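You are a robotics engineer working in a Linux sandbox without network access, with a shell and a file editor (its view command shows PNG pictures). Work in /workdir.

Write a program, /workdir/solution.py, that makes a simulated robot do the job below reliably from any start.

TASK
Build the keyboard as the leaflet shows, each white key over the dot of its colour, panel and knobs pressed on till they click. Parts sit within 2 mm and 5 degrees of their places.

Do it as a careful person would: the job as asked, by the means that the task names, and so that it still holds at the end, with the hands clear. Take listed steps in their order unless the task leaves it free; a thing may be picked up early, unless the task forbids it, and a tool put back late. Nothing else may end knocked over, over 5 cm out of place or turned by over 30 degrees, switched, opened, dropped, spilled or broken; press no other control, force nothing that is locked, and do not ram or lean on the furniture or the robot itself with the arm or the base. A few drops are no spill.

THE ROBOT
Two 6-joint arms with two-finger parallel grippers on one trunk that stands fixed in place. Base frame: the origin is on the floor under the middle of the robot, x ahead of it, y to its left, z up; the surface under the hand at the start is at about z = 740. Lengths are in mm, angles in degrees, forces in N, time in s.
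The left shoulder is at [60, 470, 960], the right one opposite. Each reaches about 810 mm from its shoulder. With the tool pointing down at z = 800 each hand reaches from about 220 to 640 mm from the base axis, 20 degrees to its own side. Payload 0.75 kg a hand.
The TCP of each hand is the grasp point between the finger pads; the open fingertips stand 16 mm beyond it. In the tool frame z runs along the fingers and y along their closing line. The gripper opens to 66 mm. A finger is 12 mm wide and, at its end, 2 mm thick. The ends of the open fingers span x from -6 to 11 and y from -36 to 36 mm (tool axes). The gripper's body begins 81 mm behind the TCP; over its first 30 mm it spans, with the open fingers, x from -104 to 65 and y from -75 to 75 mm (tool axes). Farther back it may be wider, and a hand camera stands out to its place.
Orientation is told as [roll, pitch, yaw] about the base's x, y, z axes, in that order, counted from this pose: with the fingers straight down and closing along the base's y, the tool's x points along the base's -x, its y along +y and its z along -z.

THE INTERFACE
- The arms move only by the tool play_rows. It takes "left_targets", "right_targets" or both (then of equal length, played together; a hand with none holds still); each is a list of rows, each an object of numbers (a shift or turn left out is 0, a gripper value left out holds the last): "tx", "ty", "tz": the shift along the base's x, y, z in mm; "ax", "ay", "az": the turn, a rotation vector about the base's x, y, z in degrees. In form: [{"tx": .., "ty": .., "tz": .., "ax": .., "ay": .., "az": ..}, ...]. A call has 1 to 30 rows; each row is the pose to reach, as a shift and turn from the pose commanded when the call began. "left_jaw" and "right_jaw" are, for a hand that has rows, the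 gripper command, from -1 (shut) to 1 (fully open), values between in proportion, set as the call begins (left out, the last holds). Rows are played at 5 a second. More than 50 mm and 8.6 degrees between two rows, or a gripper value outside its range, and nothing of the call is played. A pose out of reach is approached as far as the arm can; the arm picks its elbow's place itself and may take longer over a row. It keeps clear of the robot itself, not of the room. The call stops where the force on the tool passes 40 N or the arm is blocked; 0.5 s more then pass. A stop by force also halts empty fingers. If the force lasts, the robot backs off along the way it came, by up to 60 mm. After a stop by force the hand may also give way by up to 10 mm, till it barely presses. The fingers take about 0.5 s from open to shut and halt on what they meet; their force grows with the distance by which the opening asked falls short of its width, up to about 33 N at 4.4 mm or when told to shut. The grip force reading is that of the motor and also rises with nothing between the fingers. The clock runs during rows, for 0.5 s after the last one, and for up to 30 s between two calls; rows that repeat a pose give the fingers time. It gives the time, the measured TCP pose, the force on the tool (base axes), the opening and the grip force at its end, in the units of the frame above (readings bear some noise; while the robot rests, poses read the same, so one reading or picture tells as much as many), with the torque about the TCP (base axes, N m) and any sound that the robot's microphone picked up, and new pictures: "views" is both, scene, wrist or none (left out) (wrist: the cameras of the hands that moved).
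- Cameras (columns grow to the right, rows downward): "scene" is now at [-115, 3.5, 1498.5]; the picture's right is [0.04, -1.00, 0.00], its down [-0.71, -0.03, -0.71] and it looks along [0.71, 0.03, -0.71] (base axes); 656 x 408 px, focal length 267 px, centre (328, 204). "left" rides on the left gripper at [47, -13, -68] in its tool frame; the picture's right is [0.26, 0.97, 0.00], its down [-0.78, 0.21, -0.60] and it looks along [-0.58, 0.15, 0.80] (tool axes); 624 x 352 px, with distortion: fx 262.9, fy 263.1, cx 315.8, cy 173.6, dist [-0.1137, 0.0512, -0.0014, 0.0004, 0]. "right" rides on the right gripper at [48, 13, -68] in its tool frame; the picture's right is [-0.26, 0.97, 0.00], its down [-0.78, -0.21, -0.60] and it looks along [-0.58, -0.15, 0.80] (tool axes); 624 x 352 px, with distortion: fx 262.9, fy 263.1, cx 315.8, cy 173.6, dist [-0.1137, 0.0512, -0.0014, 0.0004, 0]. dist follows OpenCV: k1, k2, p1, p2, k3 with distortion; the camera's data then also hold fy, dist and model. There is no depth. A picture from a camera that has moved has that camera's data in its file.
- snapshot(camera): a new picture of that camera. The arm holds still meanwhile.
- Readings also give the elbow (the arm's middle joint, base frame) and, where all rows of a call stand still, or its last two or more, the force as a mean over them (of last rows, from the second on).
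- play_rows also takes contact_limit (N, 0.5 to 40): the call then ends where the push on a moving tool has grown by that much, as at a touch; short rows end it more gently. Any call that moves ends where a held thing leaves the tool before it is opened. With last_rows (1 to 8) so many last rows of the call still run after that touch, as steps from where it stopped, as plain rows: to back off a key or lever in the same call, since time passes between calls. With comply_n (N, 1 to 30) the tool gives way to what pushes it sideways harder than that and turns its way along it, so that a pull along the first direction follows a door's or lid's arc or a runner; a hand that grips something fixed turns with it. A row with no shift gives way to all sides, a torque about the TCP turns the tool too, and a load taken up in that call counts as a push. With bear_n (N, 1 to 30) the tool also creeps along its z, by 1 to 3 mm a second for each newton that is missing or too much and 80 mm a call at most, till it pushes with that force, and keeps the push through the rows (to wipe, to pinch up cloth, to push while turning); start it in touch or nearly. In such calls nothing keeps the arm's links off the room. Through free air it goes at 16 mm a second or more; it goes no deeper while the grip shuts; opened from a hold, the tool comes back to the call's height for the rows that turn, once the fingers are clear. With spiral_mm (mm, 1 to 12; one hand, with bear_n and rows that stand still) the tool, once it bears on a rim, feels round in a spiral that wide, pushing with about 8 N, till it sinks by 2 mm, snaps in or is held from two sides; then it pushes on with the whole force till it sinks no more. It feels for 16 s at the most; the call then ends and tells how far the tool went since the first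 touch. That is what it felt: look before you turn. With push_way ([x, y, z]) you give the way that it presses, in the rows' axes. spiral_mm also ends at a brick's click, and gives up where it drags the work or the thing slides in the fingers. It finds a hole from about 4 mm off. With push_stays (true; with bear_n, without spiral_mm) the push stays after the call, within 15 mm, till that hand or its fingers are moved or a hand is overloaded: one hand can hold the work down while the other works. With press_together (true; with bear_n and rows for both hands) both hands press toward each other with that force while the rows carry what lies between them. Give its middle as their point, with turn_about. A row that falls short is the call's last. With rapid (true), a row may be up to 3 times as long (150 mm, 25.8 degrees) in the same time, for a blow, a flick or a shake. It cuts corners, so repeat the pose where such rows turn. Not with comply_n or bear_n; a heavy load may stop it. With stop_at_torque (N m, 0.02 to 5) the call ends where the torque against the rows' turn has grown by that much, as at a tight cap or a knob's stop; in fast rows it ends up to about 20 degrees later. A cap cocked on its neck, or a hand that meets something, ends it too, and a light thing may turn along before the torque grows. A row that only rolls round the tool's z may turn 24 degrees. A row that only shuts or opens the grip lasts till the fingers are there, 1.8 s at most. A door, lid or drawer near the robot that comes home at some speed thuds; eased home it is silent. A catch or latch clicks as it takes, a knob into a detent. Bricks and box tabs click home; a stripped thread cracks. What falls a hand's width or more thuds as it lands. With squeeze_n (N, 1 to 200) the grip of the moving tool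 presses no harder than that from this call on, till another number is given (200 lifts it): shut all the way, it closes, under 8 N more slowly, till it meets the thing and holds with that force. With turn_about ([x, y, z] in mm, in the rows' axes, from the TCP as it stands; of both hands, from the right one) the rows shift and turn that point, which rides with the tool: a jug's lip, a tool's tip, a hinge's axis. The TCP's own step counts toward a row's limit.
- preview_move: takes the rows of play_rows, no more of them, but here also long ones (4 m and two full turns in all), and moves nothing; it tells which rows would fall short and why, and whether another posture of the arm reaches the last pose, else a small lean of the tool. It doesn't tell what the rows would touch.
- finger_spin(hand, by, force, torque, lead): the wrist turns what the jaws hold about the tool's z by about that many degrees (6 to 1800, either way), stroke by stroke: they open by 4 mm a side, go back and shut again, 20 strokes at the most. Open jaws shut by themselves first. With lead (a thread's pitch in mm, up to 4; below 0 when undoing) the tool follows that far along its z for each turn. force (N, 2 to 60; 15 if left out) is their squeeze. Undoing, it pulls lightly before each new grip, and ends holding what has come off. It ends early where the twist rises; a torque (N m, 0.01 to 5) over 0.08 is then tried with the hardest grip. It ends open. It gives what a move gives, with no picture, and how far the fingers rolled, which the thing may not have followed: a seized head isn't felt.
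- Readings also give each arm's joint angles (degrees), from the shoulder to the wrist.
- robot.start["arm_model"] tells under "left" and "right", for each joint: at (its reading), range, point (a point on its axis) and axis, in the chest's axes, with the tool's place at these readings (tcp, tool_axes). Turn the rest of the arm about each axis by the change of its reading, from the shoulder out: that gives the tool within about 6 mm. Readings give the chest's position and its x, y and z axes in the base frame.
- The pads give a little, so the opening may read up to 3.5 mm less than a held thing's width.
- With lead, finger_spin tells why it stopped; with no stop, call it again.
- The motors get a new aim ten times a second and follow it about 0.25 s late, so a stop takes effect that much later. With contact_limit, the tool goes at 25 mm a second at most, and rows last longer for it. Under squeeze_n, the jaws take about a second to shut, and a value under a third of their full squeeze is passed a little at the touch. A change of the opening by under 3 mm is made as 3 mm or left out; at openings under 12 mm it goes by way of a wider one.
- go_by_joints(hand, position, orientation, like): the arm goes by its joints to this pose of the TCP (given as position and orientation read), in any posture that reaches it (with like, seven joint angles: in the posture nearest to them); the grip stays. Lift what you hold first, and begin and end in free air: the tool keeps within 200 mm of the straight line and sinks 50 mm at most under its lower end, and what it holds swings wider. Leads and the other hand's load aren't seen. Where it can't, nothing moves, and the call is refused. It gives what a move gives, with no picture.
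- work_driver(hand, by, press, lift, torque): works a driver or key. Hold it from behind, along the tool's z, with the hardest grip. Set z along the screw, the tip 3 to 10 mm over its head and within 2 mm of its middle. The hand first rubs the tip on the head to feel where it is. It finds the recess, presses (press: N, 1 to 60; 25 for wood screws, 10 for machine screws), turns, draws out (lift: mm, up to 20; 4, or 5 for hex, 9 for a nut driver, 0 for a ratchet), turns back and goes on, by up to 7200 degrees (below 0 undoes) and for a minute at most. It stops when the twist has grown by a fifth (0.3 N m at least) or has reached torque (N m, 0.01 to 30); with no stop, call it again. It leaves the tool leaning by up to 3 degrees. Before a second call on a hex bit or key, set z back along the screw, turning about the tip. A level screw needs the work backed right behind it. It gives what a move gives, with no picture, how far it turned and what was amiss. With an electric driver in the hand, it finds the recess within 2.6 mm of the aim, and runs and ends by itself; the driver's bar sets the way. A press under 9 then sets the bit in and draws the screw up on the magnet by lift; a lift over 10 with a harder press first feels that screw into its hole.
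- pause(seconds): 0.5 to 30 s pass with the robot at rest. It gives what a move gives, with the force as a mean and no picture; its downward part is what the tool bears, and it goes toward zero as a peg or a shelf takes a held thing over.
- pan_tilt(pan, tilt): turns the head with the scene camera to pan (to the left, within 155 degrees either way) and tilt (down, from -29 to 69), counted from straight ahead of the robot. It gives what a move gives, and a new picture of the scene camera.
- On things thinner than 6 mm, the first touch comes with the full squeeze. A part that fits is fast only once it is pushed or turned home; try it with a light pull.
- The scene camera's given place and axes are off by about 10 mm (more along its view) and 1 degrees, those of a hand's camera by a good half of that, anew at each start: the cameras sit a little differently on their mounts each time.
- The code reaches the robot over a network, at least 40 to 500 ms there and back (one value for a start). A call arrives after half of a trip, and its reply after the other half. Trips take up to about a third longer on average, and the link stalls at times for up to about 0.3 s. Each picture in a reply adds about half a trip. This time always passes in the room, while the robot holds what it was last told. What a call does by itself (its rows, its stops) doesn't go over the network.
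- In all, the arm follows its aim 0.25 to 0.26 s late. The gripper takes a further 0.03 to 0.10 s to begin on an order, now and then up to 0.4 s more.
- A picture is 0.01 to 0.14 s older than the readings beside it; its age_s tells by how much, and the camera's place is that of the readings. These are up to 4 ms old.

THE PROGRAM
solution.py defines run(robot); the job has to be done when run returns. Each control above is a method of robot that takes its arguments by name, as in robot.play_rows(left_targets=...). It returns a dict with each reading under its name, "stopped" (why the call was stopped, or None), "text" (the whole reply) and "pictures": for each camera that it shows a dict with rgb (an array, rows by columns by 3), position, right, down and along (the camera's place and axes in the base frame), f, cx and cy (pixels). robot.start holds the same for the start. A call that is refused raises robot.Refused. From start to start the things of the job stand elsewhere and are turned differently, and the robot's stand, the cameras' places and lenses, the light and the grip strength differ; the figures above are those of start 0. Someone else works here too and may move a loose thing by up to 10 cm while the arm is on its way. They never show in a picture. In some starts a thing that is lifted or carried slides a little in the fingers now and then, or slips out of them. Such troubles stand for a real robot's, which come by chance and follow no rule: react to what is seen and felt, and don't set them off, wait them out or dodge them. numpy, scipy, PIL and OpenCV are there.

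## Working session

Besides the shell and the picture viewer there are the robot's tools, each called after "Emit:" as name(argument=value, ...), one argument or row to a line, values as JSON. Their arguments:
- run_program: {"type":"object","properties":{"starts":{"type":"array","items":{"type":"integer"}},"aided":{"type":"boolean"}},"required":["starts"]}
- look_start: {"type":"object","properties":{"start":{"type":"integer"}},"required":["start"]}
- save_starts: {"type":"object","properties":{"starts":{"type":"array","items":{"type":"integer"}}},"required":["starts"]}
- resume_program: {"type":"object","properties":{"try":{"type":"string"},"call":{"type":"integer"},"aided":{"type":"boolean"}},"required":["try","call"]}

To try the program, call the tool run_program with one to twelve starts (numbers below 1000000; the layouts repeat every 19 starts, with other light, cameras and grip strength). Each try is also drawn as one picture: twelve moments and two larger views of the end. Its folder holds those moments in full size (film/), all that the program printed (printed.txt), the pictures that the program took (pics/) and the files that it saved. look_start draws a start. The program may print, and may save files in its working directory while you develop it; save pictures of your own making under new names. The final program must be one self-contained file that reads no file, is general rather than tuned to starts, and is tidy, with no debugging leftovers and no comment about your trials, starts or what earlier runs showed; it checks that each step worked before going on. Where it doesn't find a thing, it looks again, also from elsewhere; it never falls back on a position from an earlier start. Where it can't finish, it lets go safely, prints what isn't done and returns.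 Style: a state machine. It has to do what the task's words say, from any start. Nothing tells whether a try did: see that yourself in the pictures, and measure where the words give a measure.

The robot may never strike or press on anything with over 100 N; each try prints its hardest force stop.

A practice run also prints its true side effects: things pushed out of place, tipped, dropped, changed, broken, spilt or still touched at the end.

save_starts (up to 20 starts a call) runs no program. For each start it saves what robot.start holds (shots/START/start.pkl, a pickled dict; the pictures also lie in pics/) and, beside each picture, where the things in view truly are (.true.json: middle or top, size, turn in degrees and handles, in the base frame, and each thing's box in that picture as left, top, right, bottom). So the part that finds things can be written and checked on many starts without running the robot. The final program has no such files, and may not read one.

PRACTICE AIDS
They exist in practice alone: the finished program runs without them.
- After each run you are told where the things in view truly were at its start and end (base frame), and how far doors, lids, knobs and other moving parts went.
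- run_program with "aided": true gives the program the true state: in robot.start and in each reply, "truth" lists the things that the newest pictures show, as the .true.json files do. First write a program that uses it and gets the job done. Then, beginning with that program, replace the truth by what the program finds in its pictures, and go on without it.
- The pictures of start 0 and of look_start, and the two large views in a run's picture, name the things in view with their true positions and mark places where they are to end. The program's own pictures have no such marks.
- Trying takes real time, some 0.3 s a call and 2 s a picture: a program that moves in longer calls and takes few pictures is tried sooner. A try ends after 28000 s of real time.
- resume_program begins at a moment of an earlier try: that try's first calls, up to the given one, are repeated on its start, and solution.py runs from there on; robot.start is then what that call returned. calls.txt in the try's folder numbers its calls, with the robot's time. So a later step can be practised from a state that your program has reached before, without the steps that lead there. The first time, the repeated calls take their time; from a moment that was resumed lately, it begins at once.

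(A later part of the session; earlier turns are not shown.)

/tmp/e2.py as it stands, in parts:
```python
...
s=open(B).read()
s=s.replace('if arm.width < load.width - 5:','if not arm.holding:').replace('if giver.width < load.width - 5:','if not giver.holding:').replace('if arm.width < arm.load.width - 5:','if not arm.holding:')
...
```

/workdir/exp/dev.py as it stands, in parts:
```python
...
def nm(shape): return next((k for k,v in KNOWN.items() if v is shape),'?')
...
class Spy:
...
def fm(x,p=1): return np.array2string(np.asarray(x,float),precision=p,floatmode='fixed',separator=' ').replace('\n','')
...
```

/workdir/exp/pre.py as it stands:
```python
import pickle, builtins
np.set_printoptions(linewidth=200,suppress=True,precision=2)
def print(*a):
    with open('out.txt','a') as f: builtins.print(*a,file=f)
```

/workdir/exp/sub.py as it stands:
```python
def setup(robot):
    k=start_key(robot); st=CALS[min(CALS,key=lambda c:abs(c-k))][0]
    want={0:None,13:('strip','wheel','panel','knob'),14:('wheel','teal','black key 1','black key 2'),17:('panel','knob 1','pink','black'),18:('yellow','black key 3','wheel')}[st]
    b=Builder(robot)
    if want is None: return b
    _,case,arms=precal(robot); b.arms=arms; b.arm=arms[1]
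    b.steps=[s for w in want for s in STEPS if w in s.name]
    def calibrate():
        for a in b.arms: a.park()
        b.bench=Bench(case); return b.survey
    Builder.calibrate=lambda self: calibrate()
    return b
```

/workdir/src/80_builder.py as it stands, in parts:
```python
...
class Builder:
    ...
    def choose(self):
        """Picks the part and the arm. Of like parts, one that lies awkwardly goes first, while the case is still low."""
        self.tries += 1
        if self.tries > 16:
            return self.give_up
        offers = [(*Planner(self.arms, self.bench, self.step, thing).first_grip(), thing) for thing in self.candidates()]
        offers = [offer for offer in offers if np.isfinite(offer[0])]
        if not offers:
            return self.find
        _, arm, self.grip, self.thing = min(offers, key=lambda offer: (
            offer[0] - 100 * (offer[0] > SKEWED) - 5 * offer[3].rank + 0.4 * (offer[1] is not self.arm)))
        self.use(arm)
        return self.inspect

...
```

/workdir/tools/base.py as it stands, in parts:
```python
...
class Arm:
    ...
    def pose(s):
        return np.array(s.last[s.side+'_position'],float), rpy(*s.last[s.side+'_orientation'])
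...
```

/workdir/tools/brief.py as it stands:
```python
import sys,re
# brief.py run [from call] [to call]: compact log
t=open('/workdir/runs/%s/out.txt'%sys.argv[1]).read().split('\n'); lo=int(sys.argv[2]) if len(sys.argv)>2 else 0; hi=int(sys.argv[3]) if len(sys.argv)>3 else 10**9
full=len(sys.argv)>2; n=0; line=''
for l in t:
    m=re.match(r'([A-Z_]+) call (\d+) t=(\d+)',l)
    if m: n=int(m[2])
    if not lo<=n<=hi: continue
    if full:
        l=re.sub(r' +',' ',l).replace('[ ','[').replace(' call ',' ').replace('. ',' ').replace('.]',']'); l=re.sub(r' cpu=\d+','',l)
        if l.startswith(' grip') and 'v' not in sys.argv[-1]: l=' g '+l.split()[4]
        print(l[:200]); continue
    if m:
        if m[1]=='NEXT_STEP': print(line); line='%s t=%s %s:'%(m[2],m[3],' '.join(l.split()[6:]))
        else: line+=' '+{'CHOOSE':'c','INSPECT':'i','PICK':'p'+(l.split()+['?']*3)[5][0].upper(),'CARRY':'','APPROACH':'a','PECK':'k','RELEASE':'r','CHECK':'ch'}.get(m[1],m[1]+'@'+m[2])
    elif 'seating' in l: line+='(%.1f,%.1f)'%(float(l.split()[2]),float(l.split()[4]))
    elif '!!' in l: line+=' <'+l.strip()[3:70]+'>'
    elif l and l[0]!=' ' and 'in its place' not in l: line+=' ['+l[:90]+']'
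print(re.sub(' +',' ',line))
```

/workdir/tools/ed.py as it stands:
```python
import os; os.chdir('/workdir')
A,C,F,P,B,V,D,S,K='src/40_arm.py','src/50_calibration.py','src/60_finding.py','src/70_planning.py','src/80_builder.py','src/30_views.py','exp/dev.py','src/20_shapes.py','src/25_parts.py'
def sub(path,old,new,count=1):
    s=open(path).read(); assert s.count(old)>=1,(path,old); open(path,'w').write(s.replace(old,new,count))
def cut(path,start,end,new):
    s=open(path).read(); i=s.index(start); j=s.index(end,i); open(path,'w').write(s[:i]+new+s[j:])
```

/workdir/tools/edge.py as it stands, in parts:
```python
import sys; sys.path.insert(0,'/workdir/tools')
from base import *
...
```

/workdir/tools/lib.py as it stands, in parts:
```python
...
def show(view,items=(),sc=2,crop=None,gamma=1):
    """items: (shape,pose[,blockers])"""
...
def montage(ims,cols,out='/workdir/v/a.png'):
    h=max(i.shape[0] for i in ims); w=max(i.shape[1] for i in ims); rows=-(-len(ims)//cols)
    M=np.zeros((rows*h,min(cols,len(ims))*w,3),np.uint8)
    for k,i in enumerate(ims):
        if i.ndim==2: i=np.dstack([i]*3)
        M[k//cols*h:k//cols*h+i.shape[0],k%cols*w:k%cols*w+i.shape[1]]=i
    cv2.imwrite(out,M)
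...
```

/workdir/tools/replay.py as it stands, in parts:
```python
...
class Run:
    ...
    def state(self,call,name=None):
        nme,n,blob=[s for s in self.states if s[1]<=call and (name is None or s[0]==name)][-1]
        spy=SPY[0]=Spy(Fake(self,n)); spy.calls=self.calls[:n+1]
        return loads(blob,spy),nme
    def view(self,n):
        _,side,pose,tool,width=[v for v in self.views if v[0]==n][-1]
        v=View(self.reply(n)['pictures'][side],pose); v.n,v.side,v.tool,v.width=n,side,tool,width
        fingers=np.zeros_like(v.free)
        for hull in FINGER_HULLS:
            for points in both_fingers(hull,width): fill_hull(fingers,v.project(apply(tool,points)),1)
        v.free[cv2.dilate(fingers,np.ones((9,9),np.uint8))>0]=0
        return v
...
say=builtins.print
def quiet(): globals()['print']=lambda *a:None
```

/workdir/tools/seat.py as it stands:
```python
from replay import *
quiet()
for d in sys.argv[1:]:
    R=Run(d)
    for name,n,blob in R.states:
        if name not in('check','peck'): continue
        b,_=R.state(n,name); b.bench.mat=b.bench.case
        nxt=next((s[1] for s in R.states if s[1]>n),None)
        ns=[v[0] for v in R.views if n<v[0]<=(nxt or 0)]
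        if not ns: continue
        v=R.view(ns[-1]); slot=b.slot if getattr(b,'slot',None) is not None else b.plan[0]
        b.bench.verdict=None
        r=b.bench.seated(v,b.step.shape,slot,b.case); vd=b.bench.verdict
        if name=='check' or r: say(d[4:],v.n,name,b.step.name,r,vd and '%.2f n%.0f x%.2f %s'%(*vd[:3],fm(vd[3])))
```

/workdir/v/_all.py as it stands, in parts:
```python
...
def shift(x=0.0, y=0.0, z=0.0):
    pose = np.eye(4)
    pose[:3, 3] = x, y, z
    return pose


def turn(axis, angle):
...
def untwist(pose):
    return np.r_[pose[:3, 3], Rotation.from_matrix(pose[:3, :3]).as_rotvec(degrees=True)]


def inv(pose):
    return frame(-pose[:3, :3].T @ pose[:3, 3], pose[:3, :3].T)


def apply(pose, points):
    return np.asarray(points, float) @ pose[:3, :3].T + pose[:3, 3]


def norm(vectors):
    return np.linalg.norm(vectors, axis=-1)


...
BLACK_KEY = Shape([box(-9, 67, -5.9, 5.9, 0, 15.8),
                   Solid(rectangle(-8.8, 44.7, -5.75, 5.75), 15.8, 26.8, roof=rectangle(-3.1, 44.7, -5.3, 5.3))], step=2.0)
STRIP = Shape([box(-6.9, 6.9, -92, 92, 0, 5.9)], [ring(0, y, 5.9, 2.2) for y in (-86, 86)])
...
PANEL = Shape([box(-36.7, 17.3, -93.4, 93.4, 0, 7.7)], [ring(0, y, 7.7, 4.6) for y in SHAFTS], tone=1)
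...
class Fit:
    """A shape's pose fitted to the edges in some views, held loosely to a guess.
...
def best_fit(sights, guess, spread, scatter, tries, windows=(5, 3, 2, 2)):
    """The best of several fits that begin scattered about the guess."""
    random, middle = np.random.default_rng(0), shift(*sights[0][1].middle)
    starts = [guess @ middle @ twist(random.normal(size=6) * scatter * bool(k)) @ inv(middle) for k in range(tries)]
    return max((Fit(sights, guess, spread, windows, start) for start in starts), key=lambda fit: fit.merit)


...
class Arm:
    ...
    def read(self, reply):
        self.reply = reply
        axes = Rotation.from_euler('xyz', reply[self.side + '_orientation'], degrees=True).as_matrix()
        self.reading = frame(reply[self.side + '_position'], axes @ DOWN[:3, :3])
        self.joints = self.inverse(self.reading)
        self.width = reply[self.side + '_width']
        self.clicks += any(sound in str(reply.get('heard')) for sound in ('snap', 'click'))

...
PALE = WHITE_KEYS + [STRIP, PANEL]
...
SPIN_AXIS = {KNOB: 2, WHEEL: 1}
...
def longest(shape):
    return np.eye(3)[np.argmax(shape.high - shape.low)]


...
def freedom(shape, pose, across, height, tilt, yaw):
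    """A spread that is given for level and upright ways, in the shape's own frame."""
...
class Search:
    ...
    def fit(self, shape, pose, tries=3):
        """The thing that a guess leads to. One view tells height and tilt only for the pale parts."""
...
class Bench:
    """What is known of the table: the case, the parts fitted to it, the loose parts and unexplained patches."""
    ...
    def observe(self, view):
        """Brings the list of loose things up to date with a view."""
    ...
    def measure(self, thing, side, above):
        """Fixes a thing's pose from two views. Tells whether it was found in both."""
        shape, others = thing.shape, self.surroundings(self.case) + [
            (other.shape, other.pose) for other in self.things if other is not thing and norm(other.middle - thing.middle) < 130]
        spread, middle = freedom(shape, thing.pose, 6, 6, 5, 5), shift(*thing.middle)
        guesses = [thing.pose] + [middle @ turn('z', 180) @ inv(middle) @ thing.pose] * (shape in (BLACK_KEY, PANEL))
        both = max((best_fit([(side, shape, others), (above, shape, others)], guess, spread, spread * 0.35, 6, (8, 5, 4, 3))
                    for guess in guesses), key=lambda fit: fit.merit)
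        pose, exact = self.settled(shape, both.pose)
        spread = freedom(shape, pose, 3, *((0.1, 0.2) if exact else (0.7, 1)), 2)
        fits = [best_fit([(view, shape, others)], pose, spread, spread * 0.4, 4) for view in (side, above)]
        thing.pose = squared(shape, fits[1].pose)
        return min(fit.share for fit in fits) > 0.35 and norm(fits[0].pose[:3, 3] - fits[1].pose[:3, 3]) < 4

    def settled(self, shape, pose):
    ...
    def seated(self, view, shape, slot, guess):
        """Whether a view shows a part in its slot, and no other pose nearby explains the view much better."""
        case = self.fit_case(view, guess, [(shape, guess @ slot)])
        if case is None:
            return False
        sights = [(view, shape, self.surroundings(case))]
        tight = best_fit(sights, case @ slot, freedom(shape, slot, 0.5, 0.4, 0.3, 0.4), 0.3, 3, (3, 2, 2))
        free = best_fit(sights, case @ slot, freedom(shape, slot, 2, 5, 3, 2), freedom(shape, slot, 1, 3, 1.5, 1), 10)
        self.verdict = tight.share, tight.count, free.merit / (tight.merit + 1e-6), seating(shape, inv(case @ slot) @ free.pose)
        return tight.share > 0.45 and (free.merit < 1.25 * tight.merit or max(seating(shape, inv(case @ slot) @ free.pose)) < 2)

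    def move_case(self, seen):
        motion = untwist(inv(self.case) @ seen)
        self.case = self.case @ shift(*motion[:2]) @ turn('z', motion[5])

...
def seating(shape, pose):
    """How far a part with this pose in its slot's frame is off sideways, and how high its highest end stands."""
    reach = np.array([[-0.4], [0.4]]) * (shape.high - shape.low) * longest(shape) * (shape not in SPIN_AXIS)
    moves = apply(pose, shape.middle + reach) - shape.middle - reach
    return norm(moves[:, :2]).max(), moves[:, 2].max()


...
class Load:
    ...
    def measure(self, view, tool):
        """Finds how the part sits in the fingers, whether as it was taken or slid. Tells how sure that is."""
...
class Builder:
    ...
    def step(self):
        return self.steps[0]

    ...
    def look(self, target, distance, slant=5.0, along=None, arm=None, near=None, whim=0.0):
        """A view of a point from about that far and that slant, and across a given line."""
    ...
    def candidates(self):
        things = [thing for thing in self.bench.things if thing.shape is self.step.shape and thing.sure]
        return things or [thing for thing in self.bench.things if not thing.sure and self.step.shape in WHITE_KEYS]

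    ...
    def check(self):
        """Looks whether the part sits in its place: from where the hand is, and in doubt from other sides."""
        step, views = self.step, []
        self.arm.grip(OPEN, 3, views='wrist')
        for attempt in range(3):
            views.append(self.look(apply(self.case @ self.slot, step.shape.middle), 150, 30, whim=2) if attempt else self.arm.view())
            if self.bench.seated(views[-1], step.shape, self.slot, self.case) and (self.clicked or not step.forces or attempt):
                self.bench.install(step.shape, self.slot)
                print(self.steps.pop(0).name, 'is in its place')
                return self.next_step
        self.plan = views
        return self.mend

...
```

View /workdir/v/a.png

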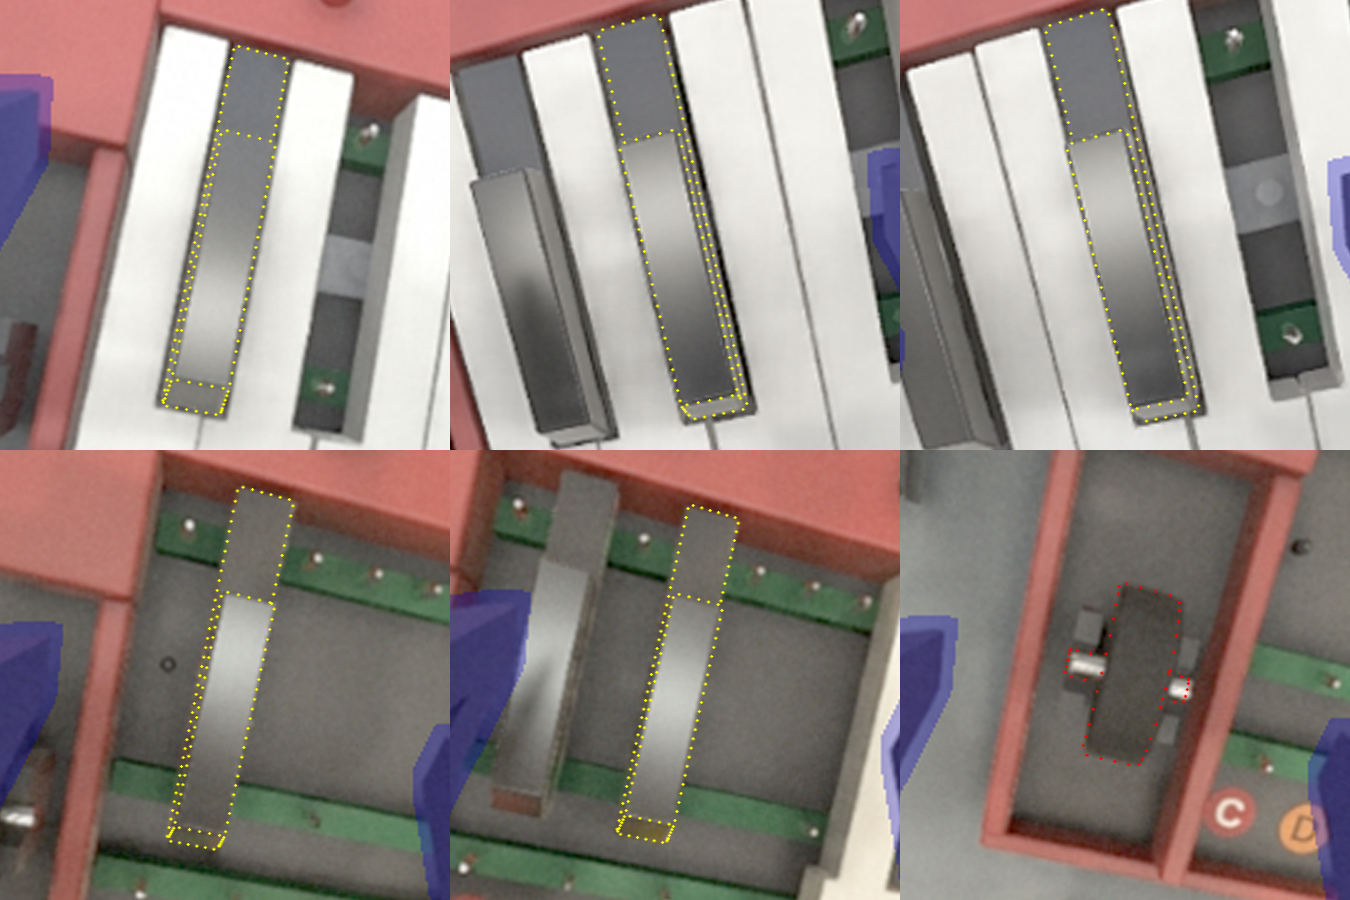

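```bash
cd /workdir && ls runs/017_start14 runs/017_start14/film | head -50; python3 - <<'E'
import json,glob
for f in sorted(glob.glob('/workdir/runs/017_start14/**/*.json',recursive=True))[:3]: print(f)
E
```

```text
runs/017_start14:
calls.txt
film
film.png
log.pkl
out.txt
pics
printed.txt
solution.py

runs/017_start14/film:
00_0s.png
01_20s.png
02_47s.png
03_76s.png
04_99s.png
05_124s.png
06_144s.png
07_172s.png
08_213s.png
09_262s.png
10_313s.png
11_364s.png
/workdir/runs/017_start14/pics/000_left.json
/workdir/runs/017_start14/pics/000_right.json
/workdir/runs/017_start14/pics/000_scene.json
```

```bash
cd /workdir && python3 - <<'E'
import sys; sys.path.insert(0,'/workdir/tools')
from ed import *
cut(F,"        free = best_fit(sights, case @ slot","    def move_case",'''        free = best_fit(sights, shift(z=4) @ case @ slot, freedom(shape, slot, 0.5, 4, 2, 0.4), freedom(shape, slot, 0.3, 3, 1.5, 0.3), 10, (3, 2, 2))
        rise = seating(shape, inv(case @ slot) @ free.pose)[1]
        self.verdict = tight.share, tight.count, free.merit / (tight.merit + 1e-6), seating(shape, inv(case @ slot) @ free.pose)
        return tight.share > (0.6 if shape in PALE else 0.28) and (free.merit < 1.25 * tight.merit or rise < 2)

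''')
E
cd tools && time python3 seat.py 017_start0 017_start14 017_start17 2>&1 | tail -50
```

```text
start0 52 check contact strip True 0.94 n97 x1.00 [ 0.5 -0.1]
start0 84 check red key True 0.94 n109 x1.01 [ 0.2 -0.1]
start0 96 check orange key True 0.90 n104 x1.01 [ 0.4 -0.2]
start0 117 peck yellow key True 0.93 n49 x1.03 [0.3 1.5]
start0 120 check yellow key True 0.93 n108 x1.00 [ 0.5 -0.1]
start0 141 check green key True 0.95 n110 x1.00 [ 0.4 -0.1]
start0 163 peck teal key True 0.94 n52 x1.06 [0.6 1.5]
start0 166 check teal key True 0.92 n108 x1.02 [ 0.6 -0.2]
start0 181 check blue key True 0.87 n101 x1.02 [ 0.2 -0.2]
start0 197 check purple key True 0.95 n111 x1.00 [ 0.5 -0.1]
start0 347 check pink key True 0.96 n110 x1.01 [0.8 0.9]
start0 360 check black key 1 False 0.53 n68 x1.43 [ 1.7 14.4]
start0 384 check black key 2 False 0.64 n78 x1.50 [ 1.2 10.6]
start0 409 peck black key 3 True 0.71 n47 x1.19 [0.8 2.1]
start0 412 check black key 3 False 0.69 n82 x1.28 [0.7 9.1]
start14 41 peck wheel True 0.43 n9 x1.13 [0.6 2.2]
start14 44 check wheel True 0.32 n16 x1.18 [ 0.4 -1.0]
start14 80 check teal key True 0.93 n108 x1.02 [ 0.1 -0.3]
start14 92 peck black key 1 True 0.60 n40 x1.05 [0.5 1.6]
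start14 95 check black key 1 True 0.45 n59 x1.21 [ 0.4 -1.1]
start14 105 peck black key 2 True 0.54 n45 x1.10 [1.0 2.9]
start14 108 check black key 2 True 0.42 n55 x1.13 [ 0.3 -1.5]
real	0m12.721s
user	0m12.966s
sys	0m0.080s
```

```bash
cd /workdir/tools && cat > t.py <<'E'
from replay import *
quiet(); ims=[]
# replay all Bench.measure calls for strip / panel
import lib
for d in ('017_start13','017_start17','017_start0'):
    R=Run(d)
    for name,n,blob in R.states:
        if name!='inspect': continue
        b,_=R.state(n,'inspect'); b.bench.mat=b.bench.case; b.bench.failed=[]
        if b.step.shape not in (STRIP,PANEL): continue
        nxt=next((s[1] for s in R.states if s[1]>n),None)
        ns=[v[0] for v in R.views if n<v[0]<=(nxt or 0)]
        if len(ns)<2: continue
        side,above=R.view(ns[0]),R.view(ns[1]); b.bench.observe(side)
        t=min(b.candidates(),key=lambda o:norm(o.middle-b.thing.middle)); p0=t.pose.copy()
        ok=b.bench.measure(t,side,above)
        f=[Fit([(v,t.shape,())],t.pose,np.full(6,.5),(2,)) for v in (side,above)]
        say(d,ns,nm(t.shape),ok,'before',fm(untwist(inv(b.thing.pose)@p0)),'measure',fm(untwist(inv(p0)@t.pose)),['%.2f %.2f'%(x.share,x.ends) for x in f])
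        if len(ims)<12: ims+=[show(v,[(t.shape,t.pose)],sc=.75) for v in (side,above)]
montage(ims,4)
E
python3 t.py
```

```text
017_start13 [19, 20] strip True before [ 1.3  2.0  1.2 -0.9 -0.2 -0.2] measure [-1.3 -2.0 -1.2  0.9  0.2  0.2] ['0.57 0.26', '0.94 0.80']
017_start13 [62, 63] strip True before [ 0.1 -8.8 -0.0  0.1  0.0  0.0] measure [-0.1  8.8  0.0 -0.1 -0.0 -0.0] ['0.65 0.44', '0.96 0.81']
017_start13 [131, 132] strip True before [-0.8 -4.0 -0.1  0.0  0.0  0.2] measure [ 0.8  4.0  0.1 -0.0 -0.0 -0.2] ['0.51 0.04', '0.69 0.00']
017_start17 [19, 20] panel True before [ -19.4    0.4    1.8   -2.7   -1.2 -179.9] measure [ 0.7 -0.4 -0.5  0.2  1.2 -0.1] ['0.90 0.86', '0.84 0.67']
017_start17 [33, 34] panel True before [ -18.7    2.4    0.3   -1.3    0.1 -179.9] measure [ 0.1  0.3 -0.2  0.2  0.7  0.1] ['0.90 0.86', '0.91 0.79']
017_start17 [79, 80] panel True before [-20.3  -6.0   0.4   0.9   0.2 180.0] measure [-0.4 -0.3 -0.2 -0.1  0.5  0.1] ['0.90 0.86', '0.91 0.80']
017_start17 [125, 127] panel True before [ -20.2   -8.0    0.2   -0.4   -0.3 -180.0] measure [ 0.5 -0.8 -0.0 -0.3  0.4 -0.0] ['0.90 0.87', '0.92 0.84']
017_start0 [41, 42] strip True before [ 1.1 -0.7 -0.3  0.5  0.1  0.5] measure [-1.1  0.7  0.3 -0.5 -0.1 -0.5] ['0.76 0.61', '0.95 0.79']
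```

View /workdir/v/a.png

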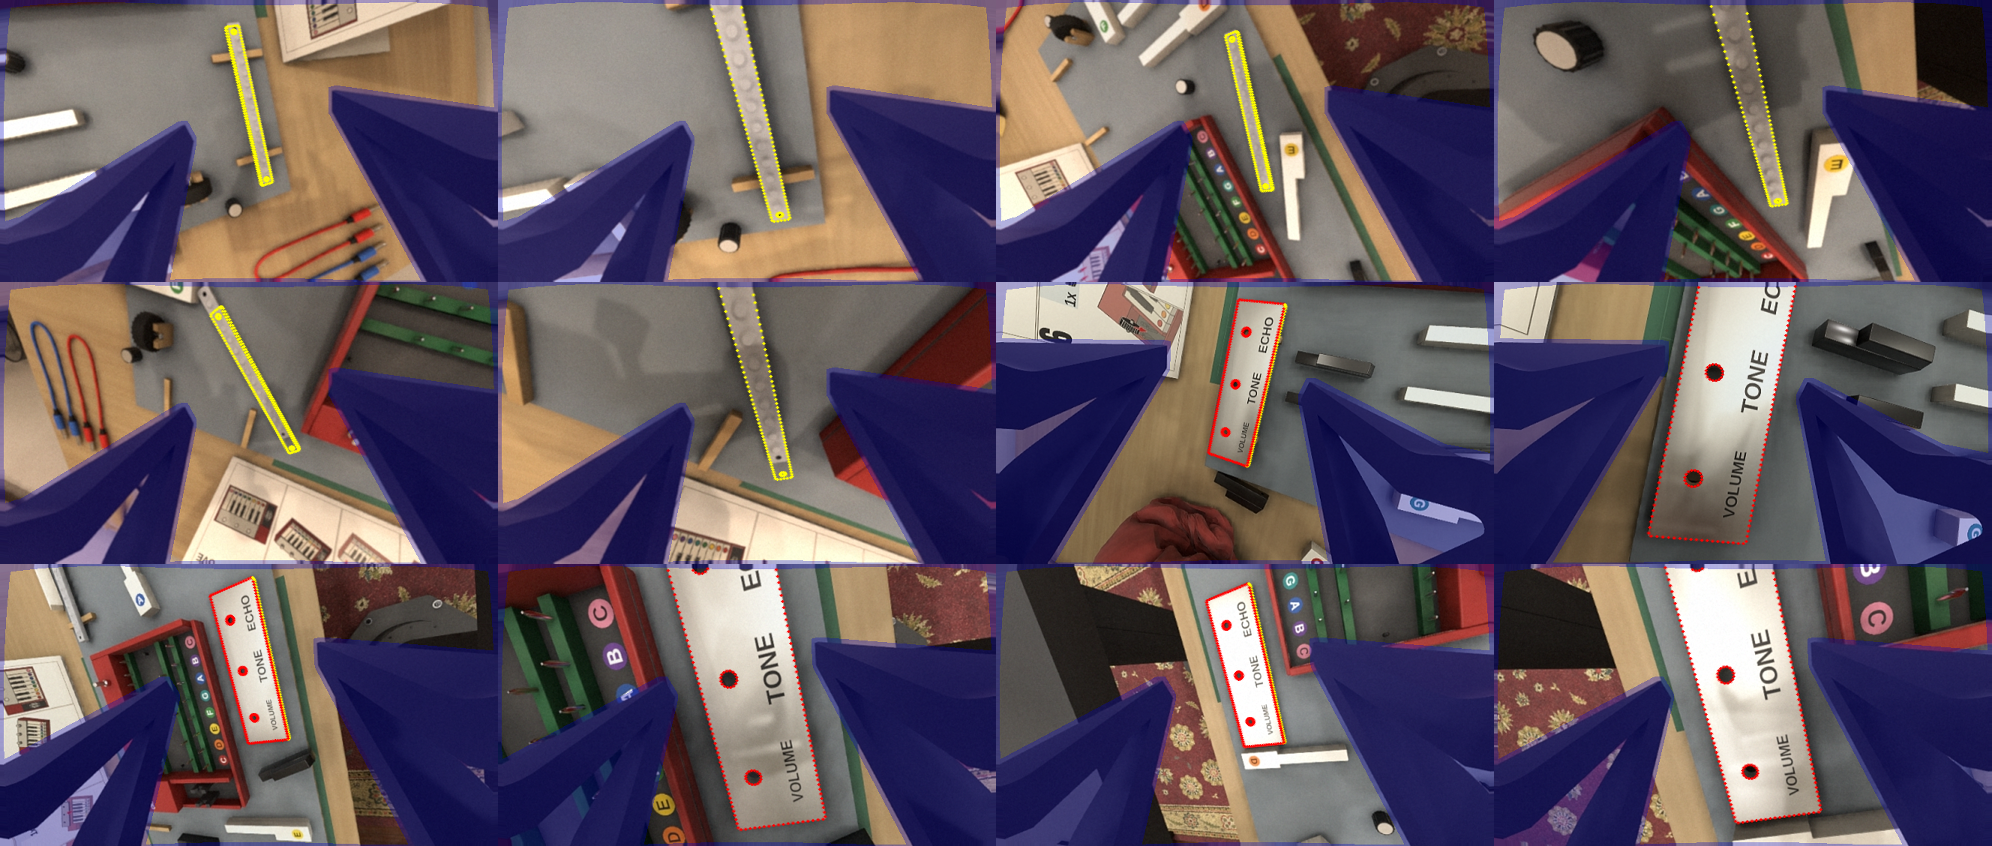

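```bash
cd /workdir && python3 - <<'E'
import sys; sys.path.insert(0,'/workdir/tools')
from ed import *
cut(F,"        guesses = [thing.pose] + [middle","        pose, exact = self.settled",'''        guesses = [thing.pose] + [middle @ turn('z', 180) @ inv(middle) @ thing.pose] * (shape in (BLACK_KEY, PANEL))
        fits = []
        for slides in ((0,), (-24, -12, 12, 24) * (shape not in SPIN_AXIS)):
            fits += [best_fit([(side, shape, others), (above, shape, others)], guess @ shift(*slide * longest(shape)),
                              spread, spread * 0.35, 6, (8, 5, 4, 3)) for guess in guesses for slide in slides]
            both = max(fits, key=lambda fit: fit.merit)
            if both.ends > 0.4:
                break
''')
sub(B,"self.look(apply(self.case @ self.slot, step.shape.middle), 150, 30, whim=2) if attempt else self.arm.view())",
 "self.look(apply(self.case @ self.slot, step.shape.middle), 150, 35, self.case[:3, :3] @ longest(step.shape), whim=1.5)\n                         if attempt else self.arm.view())")
E
cd tools; python3 t.py; time python3 plan.py 0,1,3,9,11,13 
```

```text
017_start13 [19, 20] strip True before [ 1.3  2.0  1.2 -0.9 -0.2 -0.2] measure [-1.3 -2.0 -1.2  0.9  0.2  0.2] ['0.57 0.26', '0.94 0.80']
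017_start13 [62, 63] strip True before [ 0.1 -8.8 -0.0  0.1  0.0  0.0] measure [-0.1  8.8  0.0 -0.1 -0.0 -0.0] ['0.65 0.44', '0.96 0.81']
017_start13 [131, 132] strip True before [-0.8 16.6 -0.1 -0.0  0.0  0.2] measure [  0.8 -16.6   0.1   0.0  -0.0  -0.2] ['0.60 0.15', '0.94 0.79']
017_start17 [19, 20] panel True before [ -19.4    0.4    1.8   -2.7   -1.2 -179.9] measure [ 0.7 -0.4 -0.5  0.2  1.2 -0.1] ['0.90 0.86', '0.84 0.67']
017_start17 [33, 34] panel True before [ -18.7    2.4    0.3   -1.3    0.1 -179.9] measure [ 0.1  0.3 -0.2  0.2  0.7  0.1] ['0.90 0.86', '0.91 0.79']
017_start17 [79, 80] panel True before [-20.3  -6.0   0.4   0.9   0.2 180.0] measure [-0.4 -0.3 -0.2 -0.1  0.5  0.1] ['0.90 0.86', '0.91 0.80']
017_start17 [125, 127] panel True before [ -20.2   -8.0    0.2   -0.4   -0.3 -180.0] measure [ 0.5 -0.8 -0.0 -0.3  0.4 -0.0] ['0.90 0.87', '0.92 0.84']
017_start0 [41, 42] strip True before [ 1.1 -0.7 -0.3  0.5  0.1  0.5] measure [-1.1  0.7  0.3 -0.5 -0.1 -0.5] ['0.76 0.61', '0.95 0.79']
0 [ 393 -133] 4 con r0>R red l3>LR ora r1>R yel r8>R gre r1>R tea l6>R blu r2>R pur l7>R pin r2>R bla l2>LR bla l6>R bla l6>R bla l6>R bla l6>R whe r0>LR pan l6>R kno r0>LR kno r0>R kno r0>R
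1 [443 -33] 6 con r1>LR red l1>L ora r3>LR yel l1>LR gre r1>LR tea l6>R blu r1>R pur l7>R pin r2>R bla l0>L bla l0>LR bla l1>LR bla l6>R bla r77>R whe r6>L pan l8>R kno r1>LR kno r0>LR kno r0>R
3 [443 -83] 7 con r1>R red l1>LR ora r1>LR yel r1>R gre r1>R tea l7>R blu r6>R pur l7>R pin r2>R bla l1>LR bla l2>LR bla l6>R bla l6>R bla l73>R whe r6>LR pan l8>R kno r0>LR kno r0>R kno r0>R
9 [493 -83] 3 con r67>R red l4>LR ora r1>R yel l7>R gre r3>R tea l7>R blu r2>R pur l7>R pin r7>R bla l7>R bla l6>R bla l6>R bla l6>R bla l6>R whe r6>L pan l69>R kno r1>R kno r1>R kno r0>R
11 [443 -83] 8 con r1>R red l7>LR ora r2>LR yel l6>R gre r2>R tea l7>R blu r1>R pur l7>R pin r2>R bla l1>LR bla l6>LR bla l6>R bla l6>R bla -inf>R whe r6>LR pan l8>R kno r0>LR kno r0>R kno r0>R
13 [ 443 -183] 10 con r0>R red l7>R ora r2>R yel r1>R gre r7>R tea l16>R blu r6>R pur r1>R pin r15>R bla r0>R bla l6>R bla l6>R bla l6>R bla l6>R whe r0>LR pan l68>R kno r0>R kno r0>R kno r0>R
real	0m38.635s
user	0m38.577s
sys	0m0.204s
```

```bash
cd /workdir && python3 - <<'E'
import re
s=open('exp/sub.py').read()
s=re.sub(r"want=\{.*\}\[st\]","want={0:('purple','pink','black key 5','panel','knob 1'),13:('strip','panel','knob'),14:('strip','panel','knob 2','knob 3'),17:('panel','knob 1','pink','black key 1'),18:('yellow','wheel','panel','knob 1')}[st]",s)
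open('exp/sub.py','w').write(s)
E
sed -i 's/if self.tries > 16:/if self.tries > 16:/' src/80_builder.py; cat >> exp/sub.py <<'E'
_call=Spy.__getattr__
def _limited(self,name):
    if self.n>LIMIT: raise SystemError('call limit')
    return _call(self,name)
Spy.__getattr__=_limited
LIMIT=190
E
tools/build.sh "exp/pre.py exp/cals.py exp/dev.py exp/sub.py"
```

```text
2054 solution.py
```

Emit:
run_program(
  starts=[0,13,14,17,18],
)

```text
start 0: the program ran to its end; ended at 341 s after 111 calls; force stops 0; side effects: midi panel is still touched; picture: runs/018_start0/film.png
truly, at the start (base frame, mm): red dot piano key middle [355.0, 170.0, 757.0], turned -93.0 degrees; black piano key middle [487.0, 55.0, 762.0], turned -88.0 degrees; orange dot piano key middle [312.0, -494.0, 755.0], turned 165.0 degrees; black piano key middle [487.0, 98.0, 762.0], turned -92.0 degrees; yellow dot piano key middle [583.0, -58.0, 757.0], turned -178.0 degrees; green dot piano key middle [450.0, -325.0, 757.0], turned 174.0 degrees; black piano key middle [356.0, 261.0, 762.0], turned -55.0 degrees; teal dot piano key middle [470.0, 326.0, 748.0], turned -6.0 degrees; black piano key middle [498.0, 225.0, 762.0], turned -110.0 degrees; blue dot piano key middle [438.0, -526.0, 748.0], turned -85.0 degrees; black piano key middle [338.0, 332.0, 753.0], turned 62.0 degrees; purple dot piano key middle [337.0, 104.0, 757.0], turned -85.0 degrees; pink dot piano key middle [355.0, -280.0, 757.0], turned -89.0 degrees; contact strip middle [580.0, -360.0, 761.0], turned -90.0 degrees; modulation wheel middle [495.0, -430.0, 771.0], turned -90.0 degrees; control panel middle [577.0, 140.0, 761.0], turned -90.0 degrees
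truly, at the end (base frame, mm): red dot piano key middle [355.0, 170.0, 757.0], turned -93.0 degrees; black piano key middle [488.0, 55.0, 762.0], turned -88.0 degrees; orange dot piano key middle [312.0, -494.0, 755.0], turned 165.0 degrees; black piano key middle [463.0, -185.0, 782.0], turned -90.0 degrees; yellow dot piano key middle [583.0, -58.0, 757.0], turned -178.0 degrees; green dot piano key middle [450.0, -325.0, 757.0], turned 174.0 degrees; black piano key middle [356.0, 261.0, 762.0], turned -55.0 degrees; teal dot piano key middle [470.0, 326.0, 748.0], turned -6.0 degrees; black piano key middle [498.0, 225.0, 762.0], turned -110.0 degrees; blue dot piano key middle [438.0, -526.0, 748.0], turned -85.0 degrees; black piano key middle [338.0, 332.0, 753.0], turned 62.0 degrees; purple dot piano key middle [439.0, -193.0, 777.0], turned -90.0 degrees; pink dot piano key middle [439.0, -217.0, 777.0], turned -90.0 degrees; contact strip middle [580.0, -360.0, 761.0], turned -90.0 degrees; modulation wheel middle [495.0, -430.0, 771.0], turned -90.0 degrees; control panel middle [429.0, 579.0, 940.0], turned 108.0 degrees

start 13: the program ran to its end; ended at 166 s after 44 calls; force stops 0; side effects: midi panel is still touched; picture: runs/018_start13/film.png
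truly, at the start (base frame, mm): red dot piano key middle [405.0, 120.0, 757.0], turned -93.0 degrees; black piano key middle [340.0, -19.0, 762.0], turned 2.0 degrees; orange dot piano key middle [405.0, -385.0, 757.0], turned -90.0 degrees; black piano key middle [537.0, 48.0, 762.0], turned -92.0 degrees; yellow dot piano key middle [363.0, -164.0, 757.0], turned -22.0 degrees; green dot piano key middle [493.0, -498.0, 757.0], turned 179.0 degrees; black piano key middle [537.0, 91.0, 762.0], turned -91.0 degrees; teal dot piano key middle [396.0, 237.0, 748.0], turned 96.0 degrees; black piano key middle [429.0, 304.0, 753.0], turned 83.0 degrees; blue dot piano key middle [405.0, -440.0, 757.0], turned -90.0 degrees; black piano key middle [506.0, 228.0, 760.0], turned 26.0 degrees; purple dot piano key middle [405.0, 65.0, 757.0], turned -87.0 degrees; pink dot piano key middle [394.0, -552.0, 751.0], turned -89.0 degrees; contact strip middle [630.0, -410.0, 761.0], turned -90.0 degrees; modulation wheel middle [544.0, -480.0, 771.0], turned -90.0 degrees; control panel middle [627.0, 90.0, 761.0], turned -90.0 degrees
truly, at the end (base frame, mm): red dot piano key middle [405.0, 120.0, 757.0], turned -93.0 degrees; black piano key middle [340.0, -19.0, 762.0], turned 2.0 degrees; orange dot piano key middle [405.0, -385.0, 757.0], turned -90.0 degrees; black piano key middle [537.0, 48.0, 762.0], turned -92.0 degrees; yellow dot piano key middle [363.0, -164.0, 757.0], turned -22.0 degrees; green dot piano key middle [493.0, -498.0, 757.0], turned 179.0 degrees; black piano key middle [537.0, 91.0, 762.0], turned -91.0 degrees; teal dot piano key middle [396.0, 237.0, 748.0], turned 96.0 degrees; black piano key middle [429.0, 304.0, 753.0], turned 83.0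 degrees; blue dot piano key middle [405.0, -440.0, 757.0], turned -90.0 degrees; black piano key middle [506.0, 228.0, 760.0], turned 26.0 degrees; purple dot piano key middle [405.0, 65.0, 757.0], turned -87.0 degrees; pink dot piano key middle [394.0, -552.0, 751.0], turned -89.0 degrees; contact strip middle [514.0, -183.0, 763.0], turned -90.0 degrees; modulation wheel middle [544.0, -480.0, 771.0], turned -90.0 degrees; control panel middle [427.0, 583.0, 928.0], turned 107.0 degrees

start 14: the program ran to its end; ended at 469 s after 190 calls; force stops 1, the hardest at 40 N; side effects: none; picture: runs/018_start14/film.png
truly, at the start (base frame, mm): red dot piano key middle [423.0, 355.0, 757.0], turned -48.0 degrees; black piano key middle [537.0, 155.0, 762.0], turned -88.0 degrees; orange dot piano key middle [405.0, -235.0, 757.0], turned -90.0 degrees; black piano key middle [537.0, 198.0, 762.0], turned -92.0 degrees; yellow dot piano key middle [336.0, 116.0, 757.0], turned 47.0 degrees; green dot piano key middle [405.0, -345.0, 757.0], turned -89.0 degrees; black piano key middle [537.0, 241.0, 762.0], turned -91.0 degrees; teal dot piano key middle [598.0, 372.0, 752.0], turned 87.0 degrees; black piano key middle [537.0, 284.0, 762.0], turned -88.0 degrees; blue dot piano key middle [386.0, -426.0, 748.0], turned -75.0 degrees; black piano key middle [537.0, 327.0, 762.0], turned -92.0 degrees; purple dot piano key middle [405.0, 215.0, 757.0], turned -87.0 degrees; pink dot piano key middle [405.0, -180.0, 757.0], turned -89.0 degrees; contact strip middle [630.0, -260.0, 761.0], turned -90.0 degrees; modulation wheel middle [545.0, -330.0, 771.0], turned -90.0 degrees; control panel middle [627.0, 240.0, 761.0], turned -90.0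 degrees
truly, at the end (base frame, mm): red dot piano key middle [423.0, 355.0, 757.0], turned -48.0 degrees; black piano key middle [537.0, 155.0, 762.0], turned -88.0 degrees; orange dot piano key middle [405.0, -235.0, 757.0], turned -90.0 degrees; black piano key middle [537.0, 198.0, 762.0], turned -92.0 degrees; yellow dot piano key middle [336.0, 116.0, 757.0], turned 47.0 degrees; green dot piano key middle [405.0, -345.0, 757.0], turned -89.0 degrees; black piano key middle [537.0, 241.0, 762.0], turned -91.0 degrees; teal dot piano key middle [598.0, 372.0, 752.0], turned 87.0 degrees; black piano key middle [537.0, 284.0, 762.0], turned -88.0 degrees; blue dot piano key middle [386.0, -426.0, 748.0], turned -75.0 degrees; black piano key middle [537.0, 327.0, 762.0], turned -92.0 degrees; purple dot piano key middle [405.0, 215.0, 757.0], turned -87.0 degrees; pink dot piano key middle [405.0, -180.0, 757.0], turned -89.0 degrees; contact strip middle [513.0, -36.0, 763.0], turned -90.0 degrees; modulation wheel middle [544.0, -330.0, 771.0], turned -90.0 degrees; control panel middle [559.0, -36.0, 791.0], turned -90.0 degrees

start 17: the program ran to its end; ended at 304 s after 112 calls; force stops 2, the hardest at 40 N; side effects: midi knob is still touched; picture: runs/018_start17/film.png
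truly, at the start (base frame, mm): red dot piano key middle [447.0, 390.0, 748.0], turned 72.0 degrees; black piano key middle [355.0, 12.0, 762.0], turned -70.0 degrees; orange dot piano key middle [405.0, -285.0, 757.0], turned -90.0 degrees; black piano key middle [537.0, 148.0, 762.0], turned -92.0 degrees; yellow dot piano key middle [405.0, 110.0, 757.0], turned -87.0 degrees; green dot piano key middle [372.0, -445.0, 755.0], turned 121.0 degrees; black piano key middle [537.0, 191.0, 762.0], turned -91.0 degrees; teal dot piano key middle [380.0, 258.0, 757.0], turned 95.0 degrees; black piano key middle [607.0, 329.0, 746.0], turned 99.0 degrees; blue dot piano key middle [503.0, -279.0, 757.0], turned -168.0 degrees; black piano key middle [414.0, 209.0, 762.0], turned 106.0 degrees; purple dot piano key middle [405.0, 165.0, 757.0], turned -87.0 degrees; pink dot piano key middle [678.0, -348.0, 752.0], turned 2.0 degrees; contact strip middle [630.0, -310.0, 761.0], turned -90.0 degrees; modulation wheel middle [544.0, -380.0, 771.0], turned -90.0 degrees; control panel middle [627.0, 190.0, 761.0], turned -90.0 degrees
truly, at the end (base frame, mm): red dot piano key middle [447.0, 390.0, 748.0], turned 72.0 degrees; black piano key middle [187.0, 49.0, 52.0], turned -48.0 degrees; orange dot piano key middle [405.0, -285.0, 757.0], turned -90.0 degrees; black piano key middle [537.0, 148.0, 762.0], turned -92.0 degrees; yellow dot piano key middle [405.0, 110.0, 757.0], turned -87.0 degrees; green dot piano key middle [372.0, -446.0, 755.0], turned 121.0 degrees; black piano key middle [537.0, 191.0, 762.0], turned -91.0 degrees; teal dot piano key middle [380.0, 258.0, 757.0], turned 95.0 degrees; black piano key middle [607.0, 329.0, 746.0], turned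 99.0 degrees; blue dot piano key middle [503.0, -280.0, 757.0], turned -168.0 degrees; black piano key middle [413.0, 209.0, 762.0], turned 106.0 degrees; purple dot piano key middle [405.0, 165.0, 757.0], turned -87.0 degrees; pink dot piano key middle [678.0, -348.0, 752.0], turned 2.0 degrees; contact strip middle [630.0, -310.0, 761.0], turned -90.0 degrees; modulation wheel middle [544.0, -380.0, 771.0], turned -90.0 degrees; control panel middle [498.0, -104.0, 791.0], turned -69.0 degrees

start 18: the program ran to its end; ended at 423 s after 160 calls; force stops 0; side effects: none; picture: runs/018_start18/film.png
truly, at the start (base frame, mm): red dot piano key middle [341.0, 275.0, 757.0], turned 100.0 degrees; black piano key middle [487.0, 155.0, 762.0], turned -88.0 degrees; orange dot piano key middle [412.0, -242.0, 757.0], turned 101.0 degrees; black piano key middle [487.0, 198.0, 762.0], turned -92.0 degrees; yellow dot piano key middle [250.0, 118.0, 751.0], turned 176.0 degrees; green dot piano key middle [355.0, -345.0, 757.0], turned -89.0 degrees; black piano key middle [482.0, 434.0, 753.0], turned -89.0 degrees; teal dot piano key middle [355.0, 325.0, 757.0], turned -93.0 degrees; black piano key middle [535.0, 385.0, 753.0], turned -61.0 degrees; blue dot piano key middle [355.0, -290.0, 757.0], turned -90.0 degrees; black piano key middle [325.0, 387.0, 758.0], turned 48.0 degrees; purple dot piano key middle [355.0, 215.0, 757.0], turned -87.0 degrees; pink dot piano key middle [302.0, -172.0, 757.0], turned -170.0 degrees; contact strip middle [580.0, -260.0, 761.0], turned -90.0 degrees; modulation wheel middle [494.0, -330.0, 771.0], turned -90.0 degrees; control panel middle [577.0, 240.0, 761.0], turned -90.0 degrees
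truly, at the end (base frame, mm): red dot piano key middle [341.0, 275.0, 757.0], turned 100.0 degrees; black piano key middle [487.0, 155.0, 762.0], turned -88.0 degrees; orange dot piano key middle [412.0, -242.0, 757.0], turned 101.0 degrees; black piano key middle [487.0, 198.0, 762.0], turned -92.0 degrees; yellow dot piano key middle [437.0, 0.0, 777.0], turned -90.0 degrees; green dot piano key middle [355.0, -345.0, 757.0], turned -89.0 degrees; black piano key middle [482.0, 434.0, 753.0], turned -89.0 degrees; teal dot piano key middle [355.0, 325.0, 757.0], turned -93.0 degrees; black piano key middle [535.0, 385.0, 753.0], turned -61.0 degrees; blue dot piano key middle [355.0, -290.0, 757.0], turned -90.0 degrees; black piano key middle [325.0, 387.0, 758.0], turned 48.0 degrees; purple dot piano key middle [355.0, 215.0, 757.0], turned -87.0 degrees; pink dot piano key middle [302.0, -172.0, 757.0], turned -170.0 degrees; contact strip middle [580.0, -260.0, 761.0], turned -90.0 degrees; modulation wheel middle [423.0, 87.0, 783.0], turned -90.0 degrees; control panel middle [506.0, -36.0, 791.0], turned -91.0 degrees
```

```bash
cd /workdir; for r in 0 13 14 17 18; do echo == $r; python3 tools/brief.py 018_start$r | cut -c1-900; done
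```

```text
== 0
 SURVEY@2
17 t=76 purple key: c i pL  STAGE@25 c i pR  a k(0.5,9.5) r ch(0.0,0.1)(0.0,0.1)
46 t=159 pink key: c i pR  a k(2.9,15.6) k(2.4,16.1) k(4.2,18.0) k(0.7,9.3) r ch(0.5,0.5)(0.5,0.5)
73 t=219 black key 5: c i pL  STAGE@81 c i pR  a k(0.4,7.5) r ch(0.6,-0.4)(0.6,-0.4)
102 t=305 panel: c i pL GIVE_UP@110 [not done: panel, knob 1] FINISH@110 END@111
== 13
 SURVEY@2
17 t=82 contact strip: c i pR  a k(0.9,1.6) r ch(0.5,0.2)(0.5,0.2)
33 t=127 panel: c i pL GIVE_UP@42 [not done: panel, knob 1, knob 2, knob 3] FINISH@42 END@44
== 14
 SURVEY@2
17 t=74 contact strip: c i pR  a k(3.0,8.0) k(1.3,7.2) k(3.9,8.3) k(0.9,4.2) r ch(0.9,-0.3)(0.9,-0.3)
48 t=148 panel: c i pL  STAGE@56 c i pR c i pR  a k(0.9,16.6) r PRESS@86 <93 heard: snap> ch(1.6,3.3)(1.6,3.3)
96 t=270 knob 2: c i pR  a k(0.6,10.1) k(0.8,5.3) r <118 stopped in row 4 (right hand): the held thing left the tool; th> PRESS@121 PRESS@134 <142 stopped in row 3 (right hand): the force on the tool passed its> PRESS@144 ch(0.2,0.8)(0.2,0.8)(0.9,1.2)(0.9,1.2)
157 t=393 knob 3: c i pR  a k(0.6,9.4) r PRESS@180 <186 heard: snap> ch(0.8,-2.1)(0.8,-2.1)
189 t=462 : FINISH@189 END@190
== 17
 SURVEY@2
17 t=77 panel: c i pL  STAGE@26 c i pR  a k(0.5,16.3) r PRESS@47 <54 heard: snap> ch(0.5,1.2)(0.5,1.2)
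57 t=178 knob 1: c i pR a k(1.6,10.1) k(0.8,6.2) r <78 heard: snap> ch(1.5,1.0)(1.5,1.0)(2.3,2.5)(2.3,2.5)(2.1,2.1)(2.1,2.1) MEND@85(6.2,1.1) c i pR a RELOCATE@95 a <97 stopped in row 6 (right hand): the arm was blocked; the commande> [stopped: stopped in row 6 (right hand): the arm was blocked; the commanded pose is now the] BACK_OFF@97 <98 stopped in row 5 (right hand): the arm was blocked; the commande> [stopped: stopped in row 5 (right hand): the arm was blocked; the commanded pose is now the] BACK_OFF@98 a <100 stopped in row 5 (right hand): the arm was blocked; the command> [stopped: stopped in row 5 (right hand): the arm was blocked; the commanded pose is now the] BACK_OFF@100 <101 stopped in row 5 (right hand): the arm was blocked; the command> [stopped: stopped in row 5 (right hand): the arm was blocked; the commanded pose is now the] BACK_OFF@101 a <103 stopped in row 7 (right 
== 18
 SURVEY@2
17 t=76 yellow key: c i pL  HAND_OVER@24  STAGE@35 c i pR  a k(0.8,7.6) r ch(0.7,-0.1)(0.7,-0.1)
58 t=193 wheel: c i pR  STAGE@65 c i pL  a k(0.7,3.8) r ch(0.2,-0.2)(0.2,-0.2)
87 t=267 panel: c i pL  a k(1.6,13.5) r PRESS@104 PRESS@114 <121 heard: snap> ch(0.5,1.5)(0.5,1.5)
124 t=344 knob 1: c i pR  a k(0.3,10.4) k(2.8,11.1) k(2.7,11.2) k(0.4,7.2) r <155 heard: snap> ch(0.3,-0.7)(0.3,-0.7)
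159 t=416 : FINISH@159 END@160
```

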